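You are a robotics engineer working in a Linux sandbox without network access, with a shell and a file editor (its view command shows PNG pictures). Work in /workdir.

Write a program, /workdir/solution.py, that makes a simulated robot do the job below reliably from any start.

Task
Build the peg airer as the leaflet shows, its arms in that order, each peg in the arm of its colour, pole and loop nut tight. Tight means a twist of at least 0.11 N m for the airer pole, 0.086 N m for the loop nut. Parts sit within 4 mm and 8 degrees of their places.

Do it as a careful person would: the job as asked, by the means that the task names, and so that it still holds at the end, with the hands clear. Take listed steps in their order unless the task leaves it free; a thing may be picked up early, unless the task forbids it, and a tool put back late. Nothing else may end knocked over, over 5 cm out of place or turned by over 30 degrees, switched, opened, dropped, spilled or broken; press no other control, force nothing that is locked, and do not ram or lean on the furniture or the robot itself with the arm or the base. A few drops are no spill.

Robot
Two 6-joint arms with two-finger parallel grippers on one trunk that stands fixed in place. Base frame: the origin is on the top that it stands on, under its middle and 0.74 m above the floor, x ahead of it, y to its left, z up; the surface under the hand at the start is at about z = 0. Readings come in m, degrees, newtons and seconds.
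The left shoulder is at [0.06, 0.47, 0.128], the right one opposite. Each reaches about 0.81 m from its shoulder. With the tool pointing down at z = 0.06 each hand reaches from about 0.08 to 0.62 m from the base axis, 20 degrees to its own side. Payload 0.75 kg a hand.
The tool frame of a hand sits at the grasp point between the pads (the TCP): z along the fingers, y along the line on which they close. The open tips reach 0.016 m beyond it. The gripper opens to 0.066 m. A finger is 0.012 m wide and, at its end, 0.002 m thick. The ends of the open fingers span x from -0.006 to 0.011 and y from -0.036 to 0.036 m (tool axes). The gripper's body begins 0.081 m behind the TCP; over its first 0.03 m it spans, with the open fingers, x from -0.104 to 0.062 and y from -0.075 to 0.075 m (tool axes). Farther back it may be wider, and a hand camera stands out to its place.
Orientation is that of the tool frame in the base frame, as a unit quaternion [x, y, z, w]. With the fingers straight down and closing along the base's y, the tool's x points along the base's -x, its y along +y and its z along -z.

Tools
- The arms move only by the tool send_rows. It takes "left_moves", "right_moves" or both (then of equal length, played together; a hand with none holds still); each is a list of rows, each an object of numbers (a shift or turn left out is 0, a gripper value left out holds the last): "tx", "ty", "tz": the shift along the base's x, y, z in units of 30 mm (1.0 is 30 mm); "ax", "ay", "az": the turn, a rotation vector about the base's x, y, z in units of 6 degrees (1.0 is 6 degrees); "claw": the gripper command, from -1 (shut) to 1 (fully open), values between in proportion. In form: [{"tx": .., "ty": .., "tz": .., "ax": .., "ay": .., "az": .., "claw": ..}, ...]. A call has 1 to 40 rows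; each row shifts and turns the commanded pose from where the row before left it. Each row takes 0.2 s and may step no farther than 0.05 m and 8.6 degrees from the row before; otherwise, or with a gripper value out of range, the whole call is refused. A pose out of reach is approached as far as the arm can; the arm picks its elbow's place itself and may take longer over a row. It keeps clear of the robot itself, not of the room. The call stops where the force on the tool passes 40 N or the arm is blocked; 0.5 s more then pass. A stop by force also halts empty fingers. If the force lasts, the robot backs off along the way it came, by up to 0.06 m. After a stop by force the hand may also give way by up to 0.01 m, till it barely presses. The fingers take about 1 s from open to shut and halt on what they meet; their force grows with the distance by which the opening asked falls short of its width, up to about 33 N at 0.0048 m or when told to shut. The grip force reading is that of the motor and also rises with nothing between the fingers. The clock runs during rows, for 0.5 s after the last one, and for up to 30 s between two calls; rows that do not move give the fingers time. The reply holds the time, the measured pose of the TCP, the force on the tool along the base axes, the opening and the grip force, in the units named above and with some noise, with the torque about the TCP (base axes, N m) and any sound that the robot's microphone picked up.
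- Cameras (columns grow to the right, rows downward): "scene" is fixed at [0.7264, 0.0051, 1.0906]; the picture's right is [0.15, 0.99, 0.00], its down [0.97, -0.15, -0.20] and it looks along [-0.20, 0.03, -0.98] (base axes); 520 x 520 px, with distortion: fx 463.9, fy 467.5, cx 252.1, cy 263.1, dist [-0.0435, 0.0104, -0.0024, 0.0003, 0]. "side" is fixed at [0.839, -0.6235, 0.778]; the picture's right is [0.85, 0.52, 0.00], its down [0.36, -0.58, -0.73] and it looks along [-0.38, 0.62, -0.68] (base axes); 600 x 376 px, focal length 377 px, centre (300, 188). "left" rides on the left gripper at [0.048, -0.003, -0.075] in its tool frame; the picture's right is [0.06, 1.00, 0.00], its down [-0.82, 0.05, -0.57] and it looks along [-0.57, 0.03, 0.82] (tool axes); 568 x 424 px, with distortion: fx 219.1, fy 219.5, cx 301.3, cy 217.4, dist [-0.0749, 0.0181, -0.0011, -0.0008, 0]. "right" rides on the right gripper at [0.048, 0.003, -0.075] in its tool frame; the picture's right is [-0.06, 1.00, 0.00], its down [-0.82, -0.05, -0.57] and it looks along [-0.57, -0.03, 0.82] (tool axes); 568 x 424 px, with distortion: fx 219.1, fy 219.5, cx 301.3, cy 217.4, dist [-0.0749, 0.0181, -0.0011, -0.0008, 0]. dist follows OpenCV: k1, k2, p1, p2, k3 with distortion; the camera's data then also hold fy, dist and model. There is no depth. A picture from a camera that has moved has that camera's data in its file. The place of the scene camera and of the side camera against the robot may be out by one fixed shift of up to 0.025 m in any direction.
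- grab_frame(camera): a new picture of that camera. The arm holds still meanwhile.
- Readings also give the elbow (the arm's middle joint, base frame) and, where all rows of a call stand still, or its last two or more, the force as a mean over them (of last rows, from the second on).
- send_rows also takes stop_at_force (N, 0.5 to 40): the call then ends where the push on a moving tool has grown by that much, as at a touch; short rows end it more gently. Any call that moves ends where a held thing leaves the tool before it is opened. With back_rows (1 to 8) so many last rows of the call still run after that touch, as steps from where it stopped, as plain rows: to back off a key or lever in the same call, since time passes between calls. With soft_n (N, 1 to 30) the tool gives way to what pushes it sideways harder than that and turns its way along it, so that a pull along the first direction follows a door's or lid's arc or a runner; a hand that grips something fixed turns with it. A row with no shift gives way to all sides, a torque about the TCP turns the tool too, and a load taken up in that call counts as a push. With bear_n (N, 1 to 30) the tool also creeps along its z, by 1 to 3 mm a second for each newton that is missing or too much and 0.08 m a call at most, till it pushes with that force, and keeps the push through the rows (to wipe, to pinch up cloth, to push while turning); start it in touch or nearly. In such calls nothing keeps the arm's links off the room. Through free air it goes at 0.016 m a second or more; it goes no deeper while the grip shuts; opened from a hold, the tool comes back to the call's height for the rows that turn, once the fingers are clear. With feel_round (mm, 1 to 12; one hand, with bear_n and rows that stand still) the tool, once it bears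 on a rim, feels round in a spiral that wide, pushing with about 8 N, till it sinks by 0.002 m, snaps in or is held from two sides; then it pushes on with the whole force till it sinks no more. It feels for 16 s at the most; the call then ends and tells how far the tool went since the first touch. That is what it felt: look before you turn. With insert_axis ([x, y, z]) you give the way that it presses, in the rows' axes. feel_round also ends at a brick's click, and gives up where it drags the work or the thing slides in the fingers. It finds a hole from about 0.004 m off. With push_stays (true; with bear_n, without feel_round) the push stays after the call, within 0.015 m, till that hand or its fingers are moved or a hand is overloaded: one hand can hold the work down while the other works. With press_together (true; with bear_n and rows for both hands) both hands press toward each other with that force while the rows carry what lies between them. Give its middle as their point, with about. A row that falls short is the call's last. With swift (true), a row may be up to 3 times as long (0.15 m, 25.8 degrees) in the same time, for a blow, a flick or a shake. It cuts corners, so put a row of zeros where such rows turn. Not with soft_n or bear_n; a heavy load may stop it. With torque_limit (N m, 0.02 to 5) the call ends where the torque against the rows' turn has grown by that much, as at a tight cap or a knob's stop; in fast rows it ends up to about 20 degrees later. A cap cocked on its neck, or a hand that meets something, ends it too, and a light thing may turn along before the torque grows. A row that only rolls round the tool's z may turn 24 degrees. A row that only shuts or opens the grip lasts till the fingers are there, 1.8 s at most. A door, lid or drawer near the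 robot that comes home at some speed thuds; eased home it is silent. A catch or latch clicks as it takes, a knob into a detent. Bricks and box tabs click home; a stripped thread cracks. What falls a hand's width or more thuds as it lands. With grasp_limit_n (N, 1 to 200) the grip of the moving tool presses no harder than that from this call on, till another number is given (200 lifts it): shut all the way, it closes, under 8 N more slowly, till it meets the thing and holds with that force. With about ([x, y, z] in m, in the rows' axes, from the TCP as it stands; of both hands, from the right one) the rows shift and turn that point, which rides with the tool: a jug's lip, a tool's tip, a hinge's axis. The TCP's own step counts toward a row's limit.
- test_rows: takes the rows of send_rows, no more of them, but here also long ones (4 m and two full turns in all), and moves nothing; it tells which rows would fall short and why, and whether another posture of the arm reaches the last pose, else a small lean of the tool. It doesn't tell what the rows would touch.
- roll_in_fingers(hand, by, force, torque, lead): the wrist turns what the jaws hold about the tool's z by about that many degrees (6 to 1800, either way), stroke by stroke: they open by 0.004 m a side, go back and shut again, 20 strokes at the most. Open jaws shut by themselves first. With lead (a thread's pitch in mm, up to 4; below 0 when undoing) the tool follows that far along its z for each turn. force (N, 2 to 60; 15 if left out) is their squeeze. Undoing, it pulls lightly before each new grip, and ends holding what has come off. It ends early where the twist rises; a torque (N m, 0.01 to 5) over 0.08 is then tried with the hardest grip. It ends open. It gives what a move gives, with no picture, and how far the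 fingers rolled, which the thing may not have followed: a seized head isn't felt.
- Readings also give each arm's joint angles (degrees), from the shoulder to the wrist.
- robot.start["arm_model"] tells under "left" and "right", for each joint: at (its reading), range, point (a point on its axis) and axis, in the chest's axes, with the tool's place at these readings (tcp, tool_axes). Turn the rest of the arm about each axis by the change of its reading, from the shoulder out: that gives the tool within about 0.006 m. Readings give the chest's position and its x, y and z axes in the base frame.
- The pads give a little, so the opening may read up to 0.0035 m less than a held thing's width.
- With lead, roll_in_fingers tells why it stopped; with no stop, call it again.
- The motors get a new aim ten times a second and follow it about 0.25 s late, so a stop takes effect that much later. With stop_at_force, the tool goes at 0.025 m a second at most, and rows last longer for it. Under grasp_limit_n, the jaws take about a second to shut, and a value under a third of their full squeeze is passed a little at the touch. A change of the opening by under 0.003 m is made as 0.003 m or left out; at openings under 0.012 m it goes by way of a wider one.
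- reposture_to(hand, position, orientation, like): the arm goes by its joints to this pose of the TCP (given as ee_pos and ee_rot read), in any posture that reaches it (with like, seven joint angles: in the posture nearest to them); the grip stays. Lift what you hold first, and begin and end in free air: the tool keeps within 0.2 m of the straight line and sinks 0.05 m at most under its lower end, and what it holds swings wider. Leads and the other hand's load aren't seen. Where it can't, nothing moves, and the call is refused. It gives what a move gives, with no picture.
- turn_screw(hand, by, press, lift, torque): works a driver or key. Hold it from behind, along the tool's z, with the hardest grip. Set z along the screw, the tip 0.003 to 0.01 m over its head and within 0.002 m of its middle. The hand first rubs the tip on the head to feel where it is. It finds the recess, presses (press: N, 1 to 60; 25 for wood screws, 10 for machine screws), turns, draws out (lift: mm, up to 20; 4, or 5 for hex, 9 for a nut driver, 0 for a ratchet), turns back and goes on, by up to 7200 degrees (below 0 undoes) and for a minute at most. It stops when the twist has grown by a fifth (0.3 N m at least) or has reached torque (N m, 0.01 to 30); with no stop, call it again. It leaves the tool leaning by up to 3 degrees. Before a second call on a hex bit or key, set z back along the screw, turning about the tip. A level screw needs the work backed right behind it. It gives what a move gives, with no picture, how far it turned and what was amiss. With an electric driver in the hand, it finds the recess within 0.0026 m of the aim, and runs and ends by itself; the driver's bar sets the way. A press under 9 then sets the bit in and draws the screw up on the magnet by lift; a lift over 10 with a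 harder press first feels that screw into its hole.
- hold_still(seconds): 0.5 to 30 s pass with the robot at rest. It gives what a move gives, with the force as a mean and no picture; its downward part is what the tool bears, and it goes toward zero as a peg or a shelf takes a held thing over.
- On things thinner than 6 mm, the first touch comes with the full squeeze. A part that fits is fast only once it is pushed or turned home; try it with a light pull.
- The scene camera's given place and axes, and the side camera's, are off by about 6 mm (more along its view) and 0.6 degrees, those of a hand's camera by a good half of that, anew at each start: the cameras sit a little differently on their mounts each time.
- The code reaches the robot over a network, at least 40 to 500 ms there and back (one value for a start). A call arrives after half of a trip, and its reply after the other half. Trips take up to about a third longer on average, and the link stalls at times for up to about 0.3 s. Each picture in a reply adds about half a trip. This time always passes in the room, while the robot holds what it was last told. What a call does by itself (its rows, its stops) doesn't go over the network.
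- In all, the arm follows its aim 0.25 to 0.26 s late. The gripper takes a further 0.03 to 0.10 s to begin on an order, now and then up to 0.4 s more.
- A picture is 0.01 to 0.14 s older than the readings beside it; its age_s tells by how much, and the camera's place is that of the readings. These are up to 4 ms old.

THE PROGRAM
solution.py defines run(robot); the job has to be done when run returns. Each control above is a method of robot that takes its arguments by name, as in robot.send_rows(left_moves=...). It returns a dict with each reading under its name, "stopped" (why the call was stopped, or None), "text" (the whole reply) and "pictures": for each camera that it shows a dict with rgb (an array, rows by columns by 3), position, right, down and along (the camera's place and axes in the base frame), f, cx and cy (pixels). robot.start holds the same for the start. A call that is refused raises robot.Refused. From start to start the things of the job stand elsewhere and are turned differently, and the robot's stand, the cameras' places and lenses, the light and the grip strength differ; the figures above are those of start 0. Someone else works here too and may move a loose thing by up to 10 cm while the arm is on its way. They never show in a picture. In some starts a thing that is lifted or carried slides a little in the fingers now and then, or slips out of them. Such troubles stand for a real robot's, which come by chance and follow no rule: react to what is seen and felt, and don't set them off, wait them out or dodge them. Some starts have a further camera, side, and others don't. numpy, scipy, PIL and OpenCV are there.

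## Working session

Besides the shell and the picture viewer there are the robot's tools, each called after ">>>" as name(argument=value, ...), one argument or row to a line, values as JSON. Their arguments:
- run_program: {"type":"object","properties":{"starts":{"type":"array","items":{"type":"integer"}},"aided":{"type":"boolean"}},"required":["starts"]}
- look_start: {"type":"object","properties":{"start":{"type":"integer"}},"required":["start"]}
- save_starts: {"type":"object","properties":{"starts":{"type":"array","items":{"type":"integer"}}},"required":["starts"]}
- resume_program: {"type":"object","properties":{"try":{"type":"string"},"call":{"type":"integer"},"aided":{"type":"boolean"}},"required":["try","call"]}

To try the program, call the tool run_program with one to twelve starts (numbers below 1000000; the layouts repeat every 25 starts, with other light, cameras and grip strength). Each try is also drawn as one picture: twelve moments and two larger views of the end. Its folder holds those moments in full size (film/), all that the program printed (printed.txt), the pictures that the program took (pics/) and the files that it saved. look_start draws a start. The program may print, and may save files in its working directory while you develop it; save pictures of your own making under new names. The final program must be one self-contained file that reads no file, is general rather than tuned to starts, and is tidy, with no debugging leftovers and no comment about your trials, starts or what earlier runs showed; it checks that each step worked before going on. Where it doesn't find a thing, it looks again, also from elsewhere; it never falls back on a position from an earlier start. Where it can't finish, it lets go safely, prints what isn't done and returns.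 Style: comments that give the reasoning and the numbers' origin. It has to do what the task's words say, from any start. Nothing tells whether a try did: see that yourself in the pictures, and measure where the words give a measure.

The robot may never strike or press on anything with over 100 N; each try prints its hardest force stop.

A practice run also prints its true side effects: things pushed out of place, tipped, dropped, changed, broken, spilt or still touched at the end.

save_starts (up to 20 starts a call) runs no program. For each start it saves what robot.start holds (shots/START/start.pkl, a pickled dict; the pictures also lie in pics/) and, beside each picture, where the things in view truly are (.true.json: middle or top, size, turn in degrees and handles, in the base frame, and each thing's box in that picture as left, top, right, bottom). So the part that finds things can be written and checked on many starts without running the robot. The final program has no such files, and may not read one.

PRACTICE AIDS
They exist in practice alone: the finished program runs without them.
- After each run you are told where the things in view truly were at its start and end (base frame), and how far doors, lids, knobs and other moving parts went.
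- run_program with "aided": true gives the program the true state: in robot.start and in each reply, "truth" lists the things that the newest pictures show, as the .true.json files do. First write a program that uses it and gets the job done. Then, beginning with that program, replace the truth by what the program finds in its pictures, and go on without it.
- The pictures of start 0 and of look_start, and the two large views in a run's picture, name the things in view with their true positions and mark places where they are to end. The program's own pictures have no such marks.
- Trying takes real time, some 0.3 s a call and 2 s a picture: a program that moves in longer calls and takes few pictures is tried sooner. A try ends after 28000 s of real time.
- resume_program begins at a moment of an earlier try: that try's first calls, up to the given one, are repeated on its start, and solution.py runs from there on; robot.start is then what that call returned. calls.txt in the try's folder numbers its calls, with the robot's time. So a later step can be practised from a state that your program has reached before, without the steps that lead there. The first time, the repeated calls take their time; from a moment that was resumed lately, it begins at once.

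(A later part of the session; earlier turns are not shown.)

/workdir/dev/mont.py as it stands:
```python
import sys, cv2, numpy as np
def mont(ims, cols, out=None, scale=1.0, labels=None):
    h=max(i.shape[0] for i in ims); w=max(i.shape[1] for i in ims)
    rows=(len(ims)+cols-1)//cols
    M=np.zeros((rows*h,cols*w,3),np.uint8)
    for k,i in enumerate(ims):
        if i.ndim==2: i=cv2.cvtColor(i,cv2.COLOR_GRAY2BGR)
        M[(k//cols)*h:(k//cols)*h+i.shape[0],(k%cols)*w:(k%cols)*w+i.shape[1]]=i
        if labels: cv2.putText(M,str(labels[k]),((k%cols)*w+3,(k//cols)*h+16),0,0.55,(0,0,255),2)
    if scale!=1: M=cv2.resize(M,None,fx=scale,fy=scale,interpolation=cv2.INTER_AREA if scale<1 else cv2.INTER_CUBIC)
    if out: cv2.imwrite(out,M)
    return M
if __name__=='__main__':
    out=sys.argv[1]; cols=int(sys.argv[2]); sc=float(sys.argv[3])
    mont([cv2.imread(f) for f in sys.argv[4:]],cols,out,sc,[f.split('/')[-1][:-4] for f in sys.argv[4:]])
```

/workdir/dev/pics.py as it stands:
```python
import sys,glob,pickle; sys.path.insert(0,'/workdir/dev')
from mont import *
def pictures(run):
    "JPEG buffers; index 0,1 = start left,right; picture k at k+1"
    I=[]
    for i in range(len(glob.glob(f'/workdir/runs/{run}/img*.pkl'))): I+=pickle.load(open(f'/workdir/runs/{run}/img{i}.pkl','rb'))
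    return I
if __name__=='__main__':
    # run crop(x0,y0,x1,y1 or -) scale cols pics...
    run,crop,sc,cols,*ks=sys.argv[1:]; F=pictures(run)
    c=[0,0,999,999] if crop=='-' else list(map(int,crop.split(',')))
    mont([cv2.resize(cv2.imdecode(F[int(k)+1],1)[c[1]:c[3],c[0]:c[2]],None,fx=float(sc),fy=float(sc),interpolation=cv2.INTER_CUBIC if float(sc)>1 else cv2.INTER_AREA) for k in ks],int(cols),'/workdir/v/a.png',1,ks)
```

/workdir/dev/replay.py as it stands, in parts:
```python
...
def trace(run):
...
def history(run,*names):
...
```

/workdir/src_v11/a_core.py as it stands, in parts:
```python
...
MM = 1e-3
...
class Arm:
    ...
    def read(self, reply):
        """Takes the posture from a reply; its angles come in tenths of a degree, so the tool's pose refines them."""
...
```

>>> run_program(
  starts=[600,601,602,603,604,605,606,607,608,609,610,611],
  aided=true,
)

```text
start 600: the program ran to its end; ended at 2660 s after 1375 calls; force stops 0; side effects: none; picture: runs/050_start600/film.png
truly, at the start (base frame, m): airer foot middle [0.453, -0.029, 0.016], turned 98.0 degrees; airer hub middle [0.498, 0.26, 0.023], turned 90.0 degrees; red airer arm middle [0.566, -0.303, 0.022], turned 106.0 degrees; red swivel peg middle [0.361, 0.416, 0.038], turned 125.0 degrees; yellow airer arm middle [0.436, -0.341, 0.022], turned 106.0 degrees; yellow swivel peg middle [0.47, 0.176, 0.038], turned -161.0 degrees; green airer arm middle [0.522, -0.316, 0.022], turned 106.0 degrees; green swivel peg middle [0.352, 0.276, 0.038], turned -100.0 degrees; blue airer arm middle [0.393, -0.353, 0.022], turned 106.0 degrees; blue swivel peg middle [0.374, 0.186, 0.038], turned 95.0 degrees; pink airer arm middle [0.479, -0.328, 0.022],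 turned 106.0 degrees; pink swivel peg middle [0.651, 0.227, 0.038], turned 109.0 degrees; clamp disc middle [0.58, 0.26, 0.01], turned 90.0 degrees; airer pole middle [0.495, 0.39, 0.08], turned 90.0 degrees; loop nut middle [0.58, 0.38, 0.029], turned 90.0 degrees; airer leaflet middle [0.175, 0.01, 0.133], turned 84.0 degrees
truly, at the end (base frame, m): airer foot middle [0.403, 0.069, 0.016], turned 92.0 degrees; airer hub middle [0.403, 0.068, 0.129], turned 135.0 degrees; red airer arm middle [0.484, 0.029, 0.132], turned -26.0 degrees; red swivel peg middle [0.538, 0.004, 0.122], turned 146.0 degrees; yellow airer arm middle [0.466, 0.133, 0.132], turned 46.0 degrees; yellow swivel peg middle [0.385, 0.162, 0.01], turned 74.0 degrees; green airer arm middle [0.361, 0.148, 0.132], turned 118.0 degrees; green swivel peg middle [0.333, 0.201, 0.122], turned -90.0 degrees; blue airer arm middle [0.314, 0.056, 0.132], turned -172.0 degrees; blue swivel peg middle [0.254, 0.047, 0.122], turned -116.0 degrees; pink airer arm middle [0.389, -0.02, 0.132], turned -99.0 degrees; pink swivel peg middle [0.38, -0.08, 0.122], turned 95.0 degrees; clamp disc middle [0.403, 0.069, 0.154], turned 178.0 degrees; airer pole middle [0.403, 0.069, 0.096], turned 115.0 degrees; loop nut middle [0.403, 0.069, 0.185], turned -39.0 degrees; airer arm tray middle [0.492, -0.328, 0.012], turned 106.0 degrees
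The white pole is screwed down with 0.27 N m.
The white nut is screwed down with 0.32 N m.
Stopped, because the right arm was stopped.
Not done: the yellow peg is not fast.
['TROUBLE the yellow peg did not go in', 'TROUBLE the left arm cannot follow a line', 'TROUBLE the yellow peg is nowhere to be seen', 'TROUBLE the yellow peg is not where it was']

start 601: the program ran to its end; ended at 1900 s after 1119 calls; force stops 0; side effects: none; picture: runs/050_start601/film.png
truly, at the start (base frame, m): airer foot middle [0.456, 0.003, 0.016], turned 65.0 degrees; airer hub middle [0.54, 0.257, 0.023], turned 95.0 degrees; red airer arm middle [0.567, -0.337, 0.022], turned 89.0 degrees; red swivel peg middle [0.322, 0.393, 0.038], turned -179.0 degrees; yellow airer arm middle [0.432, -0.335, 0.022], turned 89.0 degrees; yellow swivel peg middle [0.521, 0.186, 0.038], turned 119.0 degrees; green airer arm middle [0.522, -0.336, 0.022], turned 89.0 degrees; green swivel peg middle [0.584, 0.141, 0.038], turned -178.0 degrees; blue airer arm middle [0.387, -0.334, 0.022], turned 89.0 degrees; blue swivel peg middle [0.461, 0.142, 0.038], turned 73.0 degrees; pink airer arm middle [0.477, -0.335, 0.022], turned 89.0 degrees; pink swivel peg middle [0.408, 0.443, 0.038], turned -105.0 degrees; clamp disc middle [0.622, 0.265, 0.01], turned 95.0 degrees; airer pole middle [0.525, 0.386, 0.08], turned 95.0 degrees; loop nut middle [0.611, 0.384, 0.029], turned 95.0 degrees; airer leaflet middle [0.222, 0.049, 0.133], turned 95.0 degrees
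truly, at the end (base frame, m): airer foot middle [0.439, 0.091, 0.016], turned 65.0 degrees; airer hub middle [0.439, 0.091, 0.129], turned 137.0 degrees; red airer arm middle [0.52, 0.051, 0.132], turned -26.0 degrees; red swivel peg middle [0.574, 0.025, 0.122], turned -144.0 degrees; yellow airer arm middle [0.502, 0.155, 0.132], turned 46.0 degrees; yellow swivel peg middle [0.544, 0.198, 0.122], turned 110.0 degrees; green airer arm middle [0.397, 0.171, 0.132], turned 118.0 degrees; green swivel peg middle [0.37, 0.224, 0.122], turned 76.0 degrees; blue airer arm middle [0.351, 0.075, 0.132], turned -170.0 degrees; blue swivel peg middle [0.292, 0.063, 0.122], turned -130.0 degrees; pink airer arm middle [0.426, 0.002, 0.132], turned -98.0 degrees; pink swivel peg middle [0.418, -0.057, 0.122], turned -94.0 degrees; clamp disc middle [0.439, 0.091, 0.154], turned 0.0 degrees; airer pole middle [0.439, 0.091, 0.096], turned 103.0 degrees; loop nut middle [0.439, 0.091, 0.185], turned 28.0 degrees; airer arm tray middle [0.489, -0.339, 0.012], turned 89.0 degrees
The white pole is screwed down with 0.32 N m.
The white nut is screwed down with 0.28 N m.
['TROUBLE the pink arm did not go in', 'TROUBLE the pink arm cannot be placed as it is held', 'TROUBLE the fingers missed the pink peg']

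start 602: the program ran to its end; ended at 1588 s after 1002 calls; force stops 0; side effects: none; picture: runs/050_start602/film.png
truly, at the start (base frame, m): airer foot middle [0.467, 0.001, 0.016], turned 108.0 degrees; airer hub middle [0.498, 0.26, 0.023], turned 90.0 degrees; red airer arm middle [0.577, -0.371, 0.022], turned 77.0 degrees; red swivel peg middle [0.374, 0.303, 0.016], turned -103.0 degrees; yellow airer arm middle [0.445, -0.34, 0.022], turned 77.0 degrees; yellow swivel peg middle [0.41, 0.166, 0.038], turned 164.0 degrees; green airer arm middle [0.533, -0.361, 0.022], turned 77.0 degrees; green swivel peg middle [0.46, 0.188, 0.038], turned 4.0 degrees; blue airer arm middle [0.402, -0.33, 0.022], turned 77.0 degrees; blue swivel peg middle [0.614, 0.152, 0.038], turned -71.0 degrees; pink airer arm middle [0.489, -0.35, 0.022], turned 77.0 degrees; pink swivel peg middle [0.367, 0.398, 0.038], turned -115.0 degrees; clamp disc middle [0.58, 0.26, 0.01], turned 90.0 degrees; airer pole middle [0.495, 0.39, 0.08], turned 90.0 degrees; loop nut middle [0.58, 0.38, 0.029], turned 90.0 degrees; airer leaflet middle [0.175, 0.037, 0.133], turned 86.0 degrees
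truly, at the end (base frame, m): airer foot middle [0.391, 0.051, 0.016], turned 105.0 degrees; airer hub middle [0.391, 0.051, 0.129], turned -78.0 degrees; red airer arm middle [0.473, 0.015, 0.132], turned -23.0 degrees; red swivel peg middle [0.528, -0.009, 0.122], turned 31.0 degrees; yellow airer arm middle [0.452, 0.117, 0.132], turned 47.0 degrees; yellow swivel peg middle [0.493, 0.161, 0.122], turned 45.0 degrees; green airer arm middle [0.348, 0.13, 0.132], turned 118.0 degrees; green swivel peg middle [0.32, 0.183, 0.122], turned 113.0 degrees; blue airer arm middle [0.302, 0.033, 0.132], turned -169.0 degrees; blue swivel peg middle [0.242, 0.022, 0.123], turned -119.0 degrees; pink airer arm middle [0.382, -0.039, 0.132], turned -96.0 degrees; pink swivel peg middle [0.376, -0.099, 0.122], turned 163.0 degrees; clamp disc middle [0.39, 0.051, 0.154], turned -45.0 degrees; airer pole middle [0.391, 0.051, 0.096], turned 107.0 degrees; loop nut middle [0.391, 0.051, 0.185], turned 132.0 degrees; airer arm tray middle [0.5, -0.357, 0.012], turned 77.0 degrees
The white pole is screwed down with 0.29 N m.
The white nut is screwed down with 0.28 N m.
[]

start 603: the program ran to its end; ended at 1919 s after 1103 calls; force stops 0; side effects: none; picture: runs/050_start603/film.png
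truly, at the start (base frame, m): airer foot middle [0.455, -0.002, 0.016], turned 80.0 degrees; airer hub middle [0.519, 0.255, 0.023], turned 89.0 degrees; red airer arm middle [0.585, -0.368, 0.022], turned 76.0 degrees; red swivel peg middle [0.659, 0.366, 0.017], turned -40.0 degrees; yellow airer arm middle [0.454, -0.336, 0.022], turned 76.0 degrees; yellow swivel peg middle [0.485, 0.191, 0.038], turned 2.0 degrees; green airer arm middle [0.541, -0.357, 0.022], turned 76.0 degrees; green swivel peg middle [0.323, 0.408, 0.038], turned 21.0 degrees; blue airer arm middle [0.41, -0.326, 0.022], turned 76.0 degrees; blue swivel peg middle [0.673, 0.201, 0.038], turned -80.0 degrees; pink airer arm middle [0.498, -0.347, 0.022], turned 76.0 degrees; pink swivel peg middle [0.443, 0.146, 0.038], turned -97.0 degrees; clamp disc middle [0.601, 0.254, 0.01], turned 89.0 degrees; airer pole middle [0.519, 0.385, 0.08], turned 89.0 degrees; loop nut middle [0.603, 0.373, 0.029], turned 89.0 degrees; airer leaflet middle [0.19, 0.048, 0.133], turned 89.0 degrees
truly, at the end (base frame, m): airer foot middle [0.398, 0.061, 0.016], turned 89.0 degrees; airer hub middle [0.397, 0.061, 0.129], turned -68.0 degrees; red airer arm middle [0.485, 0.039, 0.132], turned -14.0 degrees; red swivel peg middle [0.543, 0.025, 0.122], turned 19.0 degrees; yellow airer arm middle [0.445, 0.137, 0.132], turned 58.0 degrees; yellow swivel peg middle [0.478, 0.188, 0.122], turned 104.0 degrees; green airer arm middle [0.339, 0.13, 0.132], turned 130.0 degrees; green swivel peg middle [0.3, 0.175, 0.122], turned -6.0 degrees; blue airer arm middle [0.314, 0.028, 0.132], turned -158.0 degrees; blue swivel peg middle [0.258, 0.005, 0.123], turned 179.0 degrees; pink airer arm middle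 [0.403, -0.028, 0.132], turned -87.0 degrees; pink swivel peg middle [0.406, -0.089, 0.123], turned -33.0 degrees; clamp disc middle [0.398, 0.062, 0.154], turned 25.0 degrees; airer pole middle [0.398, 0.061, 0.096], turned 107.0 degrees; loop nut middle [0.398, 0.061, 0.185], turned 42.0 degrees; airer arm tray middle [0.508, -0.353, 0.012], turned 76.0 degrees
The white pole is screwed down with 0.28 N m.
The white nut is screwed down with 0.27 N m.
['TROUBLE the fingers missed the pink peg', 'TROUBLE the left arm was stopped']

start 604: the program ran to its end; ended at 1821 s after 941 calls; force stops 0; side effects: none; picture: runs/050_start604/film.png
truly, at the start (base frame, m): airer foot middle [0.444, -0.008, 0.016], turned 110.0 degrees; airer hub middle [0.498, 0.26, 0.023], turned 90.0 degrees; red airer arm middle [0.606, -0.344, 0.022], turned 102.0 degrees; red swivel peg middle [0.477, 0.163, 0.038], turned 125.0 degrees; yellow airer arm middle [0.474, -0.373, 0.022], turned 102.0 degrees; yellow swivel peg middle [0.67, 0.169, 0.038], turned -108.0 degrees; green airer arm middle [0.562, -0.354, 0.022], turned 102.0 degrees; green swivel peg middle [0.354, 0.374, 0.038], turned -65.0 degrees; blue airer arm middle [0.43, -0.383, 0.022], turned 102.0 degrees; blue swivel peg middle [0.665, 0.097, 0.038], turned -144.0 degrees; pink airer arm middle [0.518, -0.363, 0.022], turned 102.0 degrees; pink swivel peg middle [0.36, 0.277, 0.038], turned 159.0 degrees; clamp disc middle [0.58, 0.26, 0.01], turned 90.0 degrees; airer pole middle [0.495, 0.39, 0.08], turned 90.0 degrees; loop nut middle [0.58, 0.38, 0.029], turned 90.0 degrees; airer leaflet middle [0.183, 0.018, 0.133], turned 90.0 degrees
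truly, at the end (base frame, m): airer foot middle [0.392, 0.057, 0.016], turned 111.0 degrees; airer hub middle [0.392, 0.057, 0.129], turned 140.0 degrees; red airer arm middle [0.475, 0.024, 0.132], turned -22.0 degrees; red swivel peg middle [0.531, 0.002, 0.122], turned -149.0 degrees; yellow airer arm middle [0.45, 0.126, 0.132], turned 50.0 degrees; yellow swivel peg middle [0.489, 0.172, 0.122], turned -131.0 degrees; green airer arm middle [0.346, 0.134, 0.132], turned 120.0 degrees; green swivel peg middle [0.315, 0.186, 0.122], turned -112.0 degrees; blue airer arm middle [0.304, 0.035, 0.132], turned -166.0 degrees; blue swivel peg middle [0.246, 0.02, 0.122], turned 145.0 degrees; pink airer arm middle [0.386, -0.033, 0.132], turned -94.0 degrees; pink swivel peg middle [0.381, -0.093, 0.122], turned -175.0 degrees; clamp disc middle [0.392, 0.057, 0.154], turned 132.0 degrees; airer pole middle [0.392, 0.057, 0.096], turned -63.0 degrees; loop nut middle [0.392, 0.057, 0.185], turned 34.0 degrees; airer parts tray middle [0.511, 0.317, 0.037], turned 91.0 degrees
The white pole is screwed down with 0.30 N m.
The white nut is screwed down with 0.27 N m.
[]

start 605: the program ran to its end; ended at 1898 s after 1039 calls; force stops 0; side effects: none; picture: runs/050_start605/film.png
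truly, at the start (base frame, m): airer foot middle [0.459, 0.034, 0.016], turned 72.0 degrees; airer hub middle [0.525, 0.248, 0.023], turned 86.0 degrees; red airer arm middle [0.547, -0.373, 0.022], turned 82.0 degrees; red swivel peg middle [0.342, 0.16, 0.038], turned 0.0 degrees; yellow airer arm middle [0.413, -0.354, 0.022], turned 82.0 degrees; yellow swivel peg middle [0.347, 0.241, 0.038], turned 43.0 degrees; green airer arm middle [0.502, -0.367, 0.022], turned 82.0 degrees; green swivel peg middle [0.536, 0.436, 0.038], turned -81.0 degrees; blue airer arm middle [0.368, -0.348, 0.022], turned 82.0 degrees; blue swivel peg middle [0.482, 0.184, 0.038], turned -3.0 degrees; pink airer arm middle [0.457, -0.36, 0.022], turned 82.0 degrees; pink swivel peg middle [0.434, 0.474, 0.038], turned -73.0 degrees; clamp disc middle [0.607, 0.243, 0.01], turned 86.0 degrees; airer pole middle [0.531, 0.378, 0.08], turned 86.0 degrees; loop nut middle [0.615, 0.362, 0.029], turned 86.0 degrees; airer leaflet middle [0.19, 0.011, 0.133], turned 90.0 degrees
truly, at the end (base frame, m): airer foot middle [0.403, 0.072, 0.016], turned 69.0 degrees; airer hub middle [0.403, 0.072, 0.129], turned -1.0 degrees; red airer arm middle [0.488, 0.043, 0.132], turned -19.0 degrees; red swivel peg middle [0.545, 0.023, 0.122], turned 89.0 degrees; yellow airer arm middle [0.456, 0.144, 0.132], turned 53.0 degrees; yellow swivel peg middle [0.492, 0.193, 0.122], turned 169.0 degrees; green airer arm middle [0.351, 0.145, 0.132], turned 125.0 degrees; green swivel peg middle [0.316, 0.194, 0.122], turned -114.0 degrees; blue airer arm middle [0.317, 0.045, 0.132], turned -162.0 degrees; blue swivel peg middle [0.259, 0.026, 0.122], turned 78.0 degrees; pink airer arm middle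 [0.402, -0.018, 0.132], turned -91.0 degrees; pink swivel peg middle [0.401, -0.078, 0.122], turned -7.0 degrees; clamp disc middle [0.403, 0.072, 0.154], turned 30.0 degrees; airer pole middle [0.403, 0.072, 0.096], turned -165.0 degrees; loop nut middle [0.403, 0.072, 0.185], turned 36.0 degrees; airer arm tray middle [0.469, -0.366, 0.012], turned 82.0 degrees
The white pole is screwed down with 0.30 N m.
The white nut is screwed down with 0.34 N m.
[]

start 606: the program ran to its end; ended at 1598 s after 961 calls; force stops 0; side effects: none; picture: runs/050_start606/film.png
truly, at the start (base frame, m): airer foot middle [0.439, -0.037, 0.016], turned 84.0 degrees; airer hub middle [0.498, 0.21, 0.023], turned 90.0 degrees; red airer arm middle [0.556, -0.423, 0.022], turned 74.0 degrees; red swivel peg middle [0.566, 0.112, 0.038], turned 78.0 degrees; yellow airer arm middle [0.426, -0.386, 0.022], turned 74.0 degrees; yellow swivel peg middle [0.415, 0.143, 0.038], turned 30.0 degrees; green airer arm middle [0.512, -0.411, 0.022], turned 74.0 degrees; green swivel peg middle [0.666, 0.347, 0.038], turned -111.0 degrees; blue airer arm middle [0.383, -0.374, 0.022], turned 74.0 degrees; blue swivel peg middle [0.349, 0.125, 0.038], turned 66.0 degrees; pink airer arm middle [0.469, -0.399, 0.022], turned 74.0 degrees; pink swivel peg middle [0.665, 0.294, 0.038], turned 43.0 degrees; clamp disc middle [0.58, 0.21, 0.01], turned 90.0 degrees; airer pole middle [0.495, 0.34, 0.08], turned 90.0 degrees; loop nut middle [0.58, 0.33, 0.029], turned 90.0 degrees; airer leaflet middle [0.187, -0.066, 0.133], turned 92.0 degrees
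truly, at the end (base frame, m): airer foot middle [0.399, 0.068, 0.016], turned 72.0 degrees; airer hub middle [0.4, 0.068, 0.129], turned -80.0 degrees; red airer arm middle [0.48, 0.028, 0.132], turned -26.0 degrees; red swivel peg middle [0.534, 0.001, 0.122], turned 125.0 degrees; yellow airer arm middle [0.463, 0.132, 0.132], turned 45.0 degrees; yellow swivel peg middle [0.506, 0.174, 0.122], turned 60.0 degrees; green airer arm middle [0.359, 0.148, 0.132], turned 117.0 degrees; green swivel peg middle [0.332, 0.202, 0.122], turned -125.0 degrees; blue airer arm middle [0.31, 0.054, 0.132], turned -171.0 degrees; blue swivel peg middle [0.251, 0.045, 0.122], turned 8.0 degrees; pink airer arm middle [0.386, -0.021, 0.132], turned -98.0 degrees; pink swivel peg middle [0.377, -0.081, 0.122], turned 30.0 degrees; clamp disc middle [0.399, 0.068, 0.154], turned -111.0 degrees; airer pole middle [0.399, 0.068, 0.096], turned 149.0 degrees; loop nut middle [0.399, 0.068, 0.185], turned 13.0 degrees; airer arm tray middle [0.48, -0.405, 0.012], turned 74.0 degrees
The white pole is screwed down with 0.28 N m.
The white nut is screwed down with 0.31 N m.
[]

start 607: the program ran to its end; ended at 1710 s after 928 calls; force stops 0; side effects: none; picture: runs/050_start607/film.png
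truly, at the start (base frame, m): airer foot middle [0.493, -0.019, 0.016], turned 97.0 degrees; airer hub middle [0.507, 0.251, 0.023], turned 92.0 degrees; red airer arm middle [0.58, -0.33, 0.022], turned 75.0 degrees; red swivel peg middle [0.43, 0.501, 0.038], turned -171.0 degrees; yellow airer arm middle [0.45, -0.295, 0.022], turned 75.0 degrees; yellow swivel peg middle [0.376, 0.287, 0.038], turned 93.0 degrees; green airer arm middle [0.537, -0.318, 0.022], turned 75.0 degrees; green swivel peg middle [0.415, 0.308, 0.048], turned -74.0 degrees; blue airer arm middle [0.406, -0.284, 0.022], turned 75.0 degrees; blue swivel peg middle [0.377, 0.48, 0.038], turned -25.0 degrees; pink airer arm middle [0.493, -0.307, 0.022], turned 75.0 degrees; pink swivel peg middle [0.499, 0.468, 0.038], turned 110.0 degrees; clamp disc middle [0.59, 0.254, 0.01], turned 92.0 degrees; airer pole middle [0.499, 0.381, 0.08], turned 92.0 degrees; loop nut middle [0.584, 0.374, 0.029], turned 92.0 degrees; airer leaflet middle [0.166, -0.053, 0.133], turned 88.0 degrees
truly, at the end (base frame, m): airer foot middle [0.385, 0.049, 0.016], turned 105.0 degrees; airer hub middle [0.385, 0.049, 0.129], turned -77.0 degrees; red airer arm middle [0.468, 0.014, 0.132], turned -23.0 degrees; red swivel peg middle [0.524, -0.009, 0.122], turned -111.0 degrees; yellow airer arm middle [0.445, 0.116, 0.132], turned 49.0 degrees; yellow swivel peg middle [0.484, 0.161, 0.122], turned 45.0 degrees; green airer arm middle [0.339, 0.126, 0.132], turned 121.0 degrees; green swivel peg middle [0.308, 0.177, 0.123], turned -100.0 degrees; blue airer arm middle [0.297, 0.029, 0.132], turned -167.0 degrees; blue swivel peg middle [0.239, 0.016, 0.122], turned -170.0 degrees; pink airer arm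 middle [0.377, -0.041, 0.132], turned -95.0 degrees; pink swivel peg middle [0.372, -0.101, 0.122], turned 170.0 degrees; clamp disc middle [0.385, 0.049, 0.154], turned 167.0 degrees; airer pole middle [0.385, 0.049, 0.096], turned -22.0 degrees; loop nut middle [0.385, 0.049, 0.185], turned 44.0 degrees; airer parts tray middle [0.516, 0.313, 0.037], turned 93.0 degrees
The white pole is screwed down with 0.32 N m.
The white nut is screwed down with 0.27 N m.
[]

start 608: the program ran to its end; ended at 1435 s after 875 calls; force stops 0; side effects: none; picture: runs/050_start608/film.png
truly, at the start (base frame, m): airer foot middle [0.483, 0.073, 0.016], turned 101.0 degrees; airer hub middle [0.525, 0.312, 0.023], turned 96.0 degrees; red airer arm middle [0.578, -0.297, 0.022], turned 83.0 degrees; red swivel peg middle [0.316, 0.436, 0.038], turned -58.0 degrees; yellow airer arm middle [0.444, -0.28, 0.022], turned 83.0 degrees; yellow swivel peg middle [0.388, 0.277, 0.038], turned 142.0 degrees; green airer arm middle [0.533, -0.292, 0.022], turned 83.0 degrees; green swivel peg middle [0.336, 0.366, 0.038], turned 108.0 degrees; blue airer arm middle [0.399, -0.274, 0.022], turned 83.0 degrees; blue swivel peg middle [0.625, 0.383, 0.013], turned -77.0 degrees; pink airer arm middle [0.489, -0.286, 0.022], turned 83.0 degrees; pink swivel peg middle [0.516, 0.245, 0.038], turned 14.0 degrees; clamp disc middle [0.607, 0.32, 0.01], turned 96.0 degrees; airer pole middle [0.51, 0.441, 0.08], turned 96.0 degrees; loop nut middle [0.596, 0.44, 0.029], turned 96.0 degrees; airer leaflet middle [0.216, 0.083, 0.133], turned 95.0 degrees
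truly, at the end (base frame, m): airer foot middle [0.427, 0.096, 0.016], turned 98.0 degrees; airer hub middle [0.426, 0.096, 0.129], turned -154.0 degrees; red airer arm middle [0.506, 0.054, 0.132], turned -28.0 degrees; red swivel peg middle [0.559, 0.026, 0.122], turned -26.0 degrees; yellow airer arm middle [0.492, 0.158, 0.132], turned 43.0 degrees; yellow swivel peg middle [0.536, 0.199, 0.122], turned -105.0 degrees; green airer arm middle [0.387, 0.177, 0.132], turned 116.0 degrees; green swivel peg middle [0.361, 0.231, 0.122], turned 67.0 degrees; blue airer arm middle [0.337, 0.083, 0.132], turned -171.0 degrees; blue swivel peg middle [0.277, 0.074, 0.123], turned -8.0 degrees; pink airer arm middle [0.412, 0.007, 0.132], turned -99.0 degrees; pink swivel peg middle [0.403, -0.052, 0.122], turned 70.0 degrees; clamp disc middle [0.426, 0.097, 0.154], turned -43.0 degrees; airer pole middle [0.427, 0.096, 0.096], turned 136.0 degrees; loop nut middle [0.427, 0.096, 0.185], turned -115.0 degrees; airer parts tray middle [0.531, 0.373, 0.037], turned 96.0 degrees
The white pole is screwed down with 0.32 N m.
The white nut is screwed down with 0.28 N m.
[]

start 609: the program ran to its end; ended at 1820 s after 1051 calls; force stops 0; side effects: none; picture: runs/050_start609/film.png
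truly, at the start (base frame, m): airer foot middle [0.445, 0.025, 0.016], turned 120.0 degrees; airer hub middle [0.52, 0.258, 0.023], turned 95.0 degrees; red airer arm middle [0.59, -0.293, 0.022], turned 89.0 degrees; red swivel peg middle [0.487, 0.179, 0.038], turned 48.0 degrees; yellow airer arm middle [0.455, -0.29, 0.022], turned 89.0 degrees; yellow swivel peg middle [0.356, 0.245, 0.038], turned 168.0 degrees; green airer arm middle [0.545, -0.292, 0.022], turned 89.0 degrees; green swivel peg middle [0.451, 0.126, 0.01], turned -45.0 degrees; blue airer arm middle [0.41, -0.289, 0.022], turned 89.0 degrees; blue swivel peg middle [0.657, 0.139, 0.038], turned -165.0 degrees; pink airer arm middle [0.5, -0.291, 0.022], turned 89.0 degrees; pink swivel peg middle [0.349, 0.305, 0.038], turned -88.0 degrees; clamp disc middle [0.602, 0.265, 0.01], turned 95.0 degrees; airer pole middle [0.506, 0.387, 0.08], turned 95.0 degrees; loop nut middle [0.591, 0.385, 0.029], turned 95.0 degrees; airer leaflet middle [0.194, -0.039, 0.133], turned 88.0 degrees
truly, at the end (base frame, m): airer foot middle [0.417, 0.083, 0.016], turned 111.0 degrees; airer hub middle [0.416, 0.083, 0.129], turned 134.0 degrees; red airer arm middle [0.496, 0.041, 0.132], turned -28.0 degrees; red swivel peg middle [0.55, 0.013, 0.122], turned 140.0 degrees; yellow airer arm middle [0.48, 0.146, 0.132], turned 45.0 degrees; yellow swivel peg middle [0.522, 0.189, 0.122], turned -88.0 degrees; green airer arm middle [0.377, 0.163, 0.132], turned 116.0 degrees; green swivel peg middle [0.35, 0.217, 0.122], turned 105.0 degrees; blue airer arm middle [0.327, 0.07, 0.132], turned -172.0 degrees; blue swivel peg middle [0.268, 0.061, 0.122], turned 150.0 degrees; pink airer arm middle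 [0.402, -0.006, 0.132], turned -99.0 degrees; pink swivel peg middle [0.392, -0.065, 0.122], turned -67.0 degrees; clamp disc middle [0.417, 0.083, 0.154], turned -12.0 degrees; airer pole middle [0.417, 0.083, 0.096], turned 133.0 degrees; loop nut middle [0.417, 0.083, 0.185], turned 128.0 degrees; airer parts tray middle [0.529, 0.316, 0.037], turned 95.0 degrees
The white pole is screwed down with 0.27 N m.
The white nut is screwed down with 0.33 N m.
['TROUBLE the fingers missed the pink peg']

start 610: the program ran to its end; ended at 1926 s after 1149 calls; force stops 0; side effects: none; picture: runs/050_start610/film.png
truly, at the start (base frame, m): airer foot middle [0.48, 0.041, 0.016], turned 60.0 degrees; airer hub middle [0.52, 0.255, 0.023], turned 93.0 degrees; red airer arm middle [0.585, -0.32, 0.022], turned 80.0 degrees; red swivel peg middle [0.435, 0.443, 0.038], turned 151.0 degrees; yellow airer arm middle [0.453, -0.296, 0.022], turned 80.0 degrees; yellow swivel peg middle [0.65, 0.109, 0.038], turned -103.0 degrees; green airer arm middle [0.541, -0.312, 0.022], turned 80.0 degrees; green swivel peg middle [0.31, 0.427, 0.038], turned 104.0 degrees; blue airer arm middle [0.408, -0.288, 0.022], turned 80.0 degrees; blue swivel peg middle [0.349, 0.311, 0.038], turned -12.0 degrees; pink airer arm middle [0.497, -0.304, 0.022], turned 80.0 degrees; pink swivel peg middle [0.595, 0.2, 0.017], turned -140.0 degrees; clamp disc middle [0.602, 0.26, 0.01], turned 93.0 degrees; airer pole middle [0.509, 0.385, 0.08], turned 93.0 degrees; loop nut middle [0.595, 0.38, 0.029], turned 93.0 degrees; airer leaflet middle [0.176, 0.007, 0.133], turned 90.0 degrees
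truly, at the end (base frame, m): airer foot middle [0.383, 0.05, 0.016], turned 56.0 degrees; airer hub middle [0.383, 0.049, 0.129], turned 140.0 degrees; red airer arm middle [0.466, 0.016, 0.132], turned -22.0 degrees; red swivel peg middle [0.522, -0.007, 0.122], turned -170.0 degrees; yellow airer arm middle [0.441, 0.118, 0.132], turned 50.0 degrees; yellow swivel peg middle [0.481, 0.164, 0.122], turned -126.0 degrees; green airer arm middle [0.337, 0.127, 0.132], turned 121.0 degrees; green swivel peg middle [0.306, 0.178, 0.122], turned 34.0 degrees; blue airer arm middle [0.295, 0.03, 0.132], turned -167.0 degrees; blue swivel peg middle [0.237, 0.017, 0.122], turned -127.0 degrees; pink airer arm middle [0.376, -0.04, 0.132], turned -94.0 degrees; pink swivel peg middle [0.372, -0.1, 0.122], turned 50.0 degrees; clamp disc middle [0.384, 0.05, 0.154], turned -132.0 degrees; airer pole middle [0.383, 0.05, 0.096], turned 57.0 degrees; loop nut middle [0.383, 0.05, 0.185], turned -162.0 degrees; airer parts tray middle [0.528, 0.316, 0.037], turned 93.0 degrees
The white pole is screwed down with 0.31 N m.
The white nut is screwed down with 0.31 N m.
['TROUBLE the yellow arm did not go in', 'TROUBLE the yellow arm did not go in', 'TROUBLE the yellow arm did not go in']

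start 611: the program ran to its end; ended at 1829 s after 1055 calls; force stops 0; side effects: none; picture: runs/050_start611/film.png
truly, at the start (base frame, m): airer foot middle [0.467, -0.015, 0.016], turned 80.0 degrees; airer hub middle [0.498, 0.26, 0.023], turned 90.0 degrees; red airer arm middle [0.557, -0.379, 0.022], turned 73.0 degrees; red swivel peg middle [0.376, 0.143, 0.038], turned 118.0 degrees; yellow airer arm middle [0.428, -0.34, 0.022], turned 73.0 degrees; yellow swivel peg middle [0.599, 0.156, 0.038], turned -158.0 degrees; green airer arm middle [0.514, -0.366, 0.022], turned 73.0 degrees; green swivel peg middle [0.683, 0.206, 0.038], turned 10.0 degrees; blue airer arm middle [0.384, -0.327, 0.022], turned 73.0 degrees; blue swivel peg middle [0.603, 0.47, 0.038], turned -52.0 degrees; pink airer arm middle [0.471, -0.353, 0.022], turned 73.0 degrees; pink swivel peg middle [0.667, 0.247, 0.009], turned -112.0 degrees; clamp disc middle [0.58, 0.26, 0.01], turned 90.0 degrees; airer pole middle [0.495, 0.39, 0.08], turned 90.0 degrees; loop nut middle [0.58, 0.38, 0.029], turned 90.0 degrees; airer leaflet middle [0.176, -0.026, 0.133], turned 95.0 degrees
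truly, at the end (base frame, m): airer foot middle [0.384, 0.054, 0.016], turned 83.0 degrees; airer hub middle [0.383, 0.054, 0.129], turned 138.0 degrees; red airer arm middle [0.466, 0.018, 0.132], turned -24.0 degrees; red swivel peg middle [0.521, -0.007, 0.122], turned -144.0 degrees; yellow airer arm middle [0.444, 0.121, 0.132], turned 47.0 degrees; yellow swivel peg middle [0.485, 0.165, 0.122], turned -146.0 degrees; green airer arm middle [0.34, 0.132, 0.132], turned 119.0 degrees; green swivel peg middle [0.311, 0.185, 0.122], turned -38.0 degrees; blue airer arm middle [0.296, 0.034, 0.132], turned -167.0 degrees; blue swivel peg middle [0.237, 0.021, 0.122], turned 176.0 degrees; pink airer arm middle [0.375, -0.035, 0.132], turned -96.0 degrees; pink swivel peg middle [0.369, -0.095, 0.122], turned 138.0 degrees; clamp disc middle [0.384, 0.054, 0.154], turned -168.0 degrees; airer pole middle [0.384, 0.054, 0.096], turned 15.0 degrees; loop nut middle [0.384, 0.054, 0.185], turned -101.0 degrees; airer arm tray middle [0.481, -0.36, 0.012], turned 73.0 degrees
The white pole is screwed down with 0.31 N m.
The white nut is screwed down with 0.34 N m.
['TROUBLE the slate foot left the fingers']
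```

```bash
cd /workdir; grep -n -E "TROUBLE|SEARCH|STOP|SOUND" runs/050_start600/log.txt | cut -c1-200; n=$(grep -n "did not go in" runs/050_start600/log.txt | head -1 | cut -d: -f1); sed -n "$((n-17)),$((n+40))p" runs/050_start600/log.txt | cut -c1-210
```

```text
320:1259 c734 p96 TROUBLE the yellow peg did not go in
325:1272 c738 p97 TROUBLE the left arm cannot follow a line
337:1319 c764 p101 SEARCH yellow peg
338:1516 c818 p125 TROUBLE the yellow peg is nowhere to be seen
353:1583 c851 p129 SOUND thud
382:1638 c885 p135 SEARCH yellow peg
487:1928 c1041 p160 TROUBLE the yellow peg is not where it was
488:1928 c1041 p160 SEARCH slate foot | err [-0.8, -2.7, 0.0] tilt 0/0
515:1997 c1068 p166 TROUBLE the fingers missed the yellow peg
521:2014 c1078 p167 TROUBLE the yellow peg is not where it was
522:2014 c1078 p167 SEARCH slate foot | err [-0.9, -2.7, 0.0] tilt 0/0
578:2130 c1133 p178 TROUBLE the yellow peg is not where it was
579:2130 c1133 p178 SEARCH slate foot | err [-1.0, -2.8, 0.0] tilt 0/0
606:2197 c1160 p184 TROUBLE the fingers missed the yellow peg
612:2218 c1170 p185 TROUBLE the yellow peg is not where it was
613:2218 c1170 p185 SEARCH slate foot | err [-0.8, -2.6, 0.0] tilt 0/0
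640:2282 c1193 p191 TROUBLE the fingers missed the yellow peg
686:2408 c1263 p199 TROUBLE the fingers missed the yellow peg
692:2426 c1273 p200 TROUBLE the yellow peg is not where it was
693:2426 c1273 p200 SEARCH slate foot | err [-0.9, -2.8, 0.0] tilt 0/0
720:2494 c1299 p206 TROUBLE the fingers missed the yellow peg
726:2513 c1309 p207 TROUBLE the yellow peg is not where it was
727:2513 c1309 p207 SEARCH slate foot | err [-1.0, -2.7, 0.0] tilt 0/0
754:2581 c1335 p213 TROUBLE the fingers missed the yellow peg
768:2634 c1363 p215 STOP stopped in row 7 (left hand): the held thing left the tool; the commanded pose is now the measured one 
769:2636 c1365 p215 TROUBLE the right arm was stopped
1213 c704 p92 votes 0 1.0 1.0
1213 c704 p92 refit airer 0.48 [7, 4] 20 [-0.98 0.71 0. 0. 0. 0.79] | err [1.4, -0.3, -0.1] tilt 0/0
1213 c704 p92 refit red peg 0.86  52 [ 0.22 -0.28 -0.24 0.45 0.4 -0. ] | err [0.9, -0.7, 0.2] tilt 1/1
1213 c704 p92 mount yellow peg
1213 c704 p92 direct yellow peg 5.2 16 (0.008, False) 1 False
1222 c706 p93 refit yellow peg 0.55  51 [-1.8 0.2 0. 0. 0. -0. ] | err [-0.1, -0.3, -0.4] tilt 0/0
1231 c712 p93 settle 4 [ 0.41 -0.42 0.2 ]
1232 c713 p93 grip yellow peg 24.6
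1240 c717 p94 refit yellow peg 0.63 [30, 11, 7] 65 [ 0.7 0. 0.4 -0.3 -1.2 0.1] | err [1.3, -0.2, 0.4] tilt 1/1
1240 c717 p94 refit yellow arm 0.82  88 [ 1. -3.7 0.8 -0. -0. -0.5] | err [1.7, -0.1, 0.6] tilt 0/0
1244 c720 p95 refit yellow peg 0.67 [29, 16, 8] 56 [ 1.1 -0.1 1.3 0.7 -7.3 -0.1] | err [3.5, -3.1, -0.6] tilt 7/1
1244 c720 p95 refit yellow arm 0.77 [101, 66, 74, 72, -54] 173 [ 1.1 -3.6 0.3 -0.1 -0.1 -0.5] | err [1.6, -0.0, 0.1] tilt 0/0
1250 c724 p95 settle 3 [-0.9 -0.2 2.2]
1258 c732 p95 seat 8 [1.3, -3.1, -5.6, -8.4] [[0.8, -0.6, -8.3, 0.0]] floor -3.5
1259 c734 p96 refit yellow peg 0.77 [23, 23, 22] 51 [ 1.7 0.1 1.3 0.2 -15.7 0. ] | err [10.9, -9.5, -1.7] tilt 14/9
1259 c734 p96 refit yellow arm 0.71 [44, -10, 37, 32, 25] 81 [-0.1 2.5 -0.6 -0.2 -0.1 1.1] | err [0.6, 0.9, 1.5] tilt 0/2
1259 c734 p96 height [ 8.1 -6.7 5.7] True
1259 c734 p96 TROUBLE the yellow peg did not go in
1264 c736 p96 mount yellow peg
1272 c738 p97 refit yellow peg 0.63 [19, 7, 20] 48 [-1.2 0.6 -0.7 0.5 16. 0. ] | err [-1.0, 3.1, -0.6] tilt 18/23
1272 c738 p97 refit yellow arm 0.37 [14, 12, 13, -17, -14] 76 [ 2.7 -7.5 -0.2 0.1 0.1 -1.5] | err [-2.3, -2.3, -0.6] tilt 0/0
1272 c738 p97 line [-33.5 37.5 26.3 0.5 109. 160.8] None None None None
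1272 c738 p97 TROUBLE the left arm cannot follow a line
1287 c742 p98 refit yellow peg 0.56 [6, 13, -10] 72 [ 1.9 0.2 -0.1 -0. -16.2 0. ] | err [-9.8, -6.3, 1.4] tilt 16/9
1287 c742 p98 refit grey parts tray 0.54  43 [-2.8 -0.5 0. 0. -0. 0. ] | err [-1.2, -1.0, 0.3] tilt 0/0
1292 c745 p99 refit yellow peg 0.6 [18, 4, 10] 40 [ 2.1 -0.3 1.6 0.1 1.6 -0.1] | err [-14.7, -13.5, -11.1] tilt 2/46
1292 c745 p99 refit grey parts tray 0.49  82 [-3.1 -0.6 0. 0. -0. -0.1] | err [-0.3, -1.2, 0.3] tilt 0/0
1295 c747 p99 settle 1 [ 0.33 -0.88 -0.21]
1303 c756 p99 seat 9 [2.2, -2.6, -9.7, -11.2, -11.2] [[-0.2, 0.1, -11.2, 0.0]] floor -9.5
1304 c758 p100 refit yellow peg 0.51 [14, 0, 9] 40 [ 2.5 -0.1 1.2 -0. 1.5 -0. ] | err [-22.1, -20.8, -30.5] tilt 2/83
1304 c758 p100 height [-1.1 1. 3.8] True
1310 c761 p100 mount yellow peg
1310 c761 p100 direct yellow peg 5.6 24 (0.008, False) 1 False
1319 c764 p101 refit yellow peg 0.36  50 [-1.5 -2.8 0.1 -0. 0. 0. ] | err [-20.5, -23.0, -33.3] tilt 0/81
1319 c764 p101 SEARCH yellow peg
1516 c818 p125 TROUBLE the yellow peg is nowhere to be seen
1516 c818 p125 mount yellow peg
1516 c818 p125 direct yellow peg 5.78 24 (0.008, False) 1 False
1539 c821 p126 refit yellow peg 0.49  50 [-3.3 -1.6 0. -0. 0. 0. ] | err [-23.8, -24.7, -33.3] tilt 0/81
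1548 c827 p126 settle 4 [ 0.2 -1.2 -1.1]
1549 c828 p126 grip yellow peg 25.3
1559 c832 p127 refit yellow peg 0.44 [17, 15, -8] 65 [-4.7 0. -3.8 0.2 -1.9 -0.1] | err [37.6, -9.0, -29.1] tilt 2/82
1559 c832 p127 refit yellow arm 0.49 [22, -5, 19, -12, -20] 73 [ 3.5 -2.3 0.7 -0. 0.1 -1.6] | err [0.6, -0.4, 0.2] tilt 0/0
1564 c835 p128 refit yellow peg 0.6 [16, 20, 9] 43 [ 0.5 0.4 0.4 0. -12.8 -0. ] | err [43.2, -10.2, -28.9] tilt 13/83
1564 c835 p128 refit yellow arm 0.62 [56, 37, 39, 33, -29] 129 [ 3.8 -2.6 0.3 -0.1 -0. -1.9] | err [0.9, -0.2, -0.3] tilt 0/0
1571 c839 p128 settle 3 [-0.7 0.8 1.2]
1579 c848 p128 seat 9 [4.0, -1.2, -7.5, -10.3, -11.4] [[0.4, -0.4, -11.4, 0.0]] floor -3.5
1580 c850 p129 refit yellow peg 0.49 [18, 5, 13] 56 [ 0.2 -0.3 -0.5 1.3 4.2 -0.3] | err [31.4, -9.3, -39.3] tilt 6/98
1580 c850 p129 refit yellow arm 0.66 [23, -8, 10, 11, -14] 45 [ 0.52 0.8 -0.78 -0.1 -0.07 0.56] | err [1.1, -0.7, -0.2] tilt 0/0
1580 c850 p129 height [-0.4 -1.7 4.1] True
1583 c851 p129 SOUND thud
1588 c855 p130 votes -2 12.32 10.34
1588 c855 p130 refit airer 0.8 [55, 43] 88 [ 9.7 2.4 0. 0. 0. -1.9] | err [3.2, -2.3, -0.1] tilt 0/0
1588 c855 p130 refit red arm 0.75 [29, 25, 16] 47 [-0.18 -0.11 -0.28 -0.09 0.33 -0.01] | err [2.8, -0.9, -0.6] tilt 0/0
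1588 c855 p130 refit yellow arm 0.8  46 [-0.57 -0.66 -0.25 0.14 -0.94 0.15] | err [0.5, 0.2, 0.6] tilt 1/0
1588 c855 p130 refit red peg 0.93  71 [-1.1 -0.4 -1. -0.6 -0.1 -0. ] | err [1.5, -1.0, -0.6] tilt 1/1
1588 c855 p130 refit yellow peg 0.58 [19, -16, 21] 54 [-6.2 4.4 0.1 2.7 -1.9 3.1] | err [122.7, 9.7, 122.4] tilt 3/83
1588 c855 p130 mount green peg
```

```bash
cd /workdir && python3 dev/pics.py 050_start600 - 0.8 3 93 94 95 96 97 98 99 100 101; python3 - <<'E'
exec(open('/workdir/dev/replay.py').read())
history('050_start600','yellow swivel')
O=trace('050_start600'); print([round(o['w']/MM,1) for o in O[712:760]])
E
```

```text
p None 1 c 6 yellow swivel peg [0.47, 0.176, 0.038] -161.0 0
p 25 26 c 63 yellow swivel peg [0.41, 0.362, 0.132] -149.0 1
p 26 27 c 66 yellow swivel peg [0.409, 0.363, 0.071] -149.0 1
p 27 28 c 77 yellow swivel peg [0.405, 0.364, 0.052] -148.0 2
p 28 29 c 83 yellow swivel peg [0.407, 0.365, 0.048] -148.0 0
p 93 94 c 717 yellow swivel peg [0.498, 0.17, 0.199] -91.0 1
p 94 95 c 720 yellow swivel peg [0.508, 0.167, 0.149] -92.0 1
p 95 96 c 734 yellow swivel peg [0.503, 0.171, 0.129] -92.0 9
p 96 97 c 738 yellow swivel peg [0.514, 0.169, 0.219] 109.0 23
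p 97 98 c 742 yellow swivel peg [0.418, 0.233, 0.133] 175.0 9
p 98 99 c 745 yellow swivel peg [0.424, 0.249, 0.084] 162.0 46
p 99 100 c 758 yellow swivel peg [0.425, 0.256, 0.082] 140.0 83
p 126 127 c 832 yellow swivel peg [0.475, 0.175, 0.237] -99.0 82
p 127 128 c 835 yellow swivel peg [0.481, 0.177, 0.181] -101.0 83
p 128 129 c 850 yellow swivel peg [0.482, 0.176, 0.164] -113.0 98
p 129 130 c 855 yellow swivel peg [0.385, 0.162, 0.01] 74.0 83
[41.5, 24.6, 24.6, 24.6, 24.6, 24.6, 24.6, 24.6, 24.6, 24.6, 24.6, 24.6, 24.6, 24.6, 24.6, 24.6, 24.6, 24.6, 24.6, 24.6, 24.6, 24.6, 24.6, 24.6, 24.6, 24.8, 24.8, 24.8, 24.8, 24.6, 24.6, 24.6, 24.6, 24.6, 24.6, 24.6, 24.6, 24.4, 24.4, 24.4, 24.4, 24.4, 24.4, 24.4, 24.4, 24.4, 24.4, 34.5]
```

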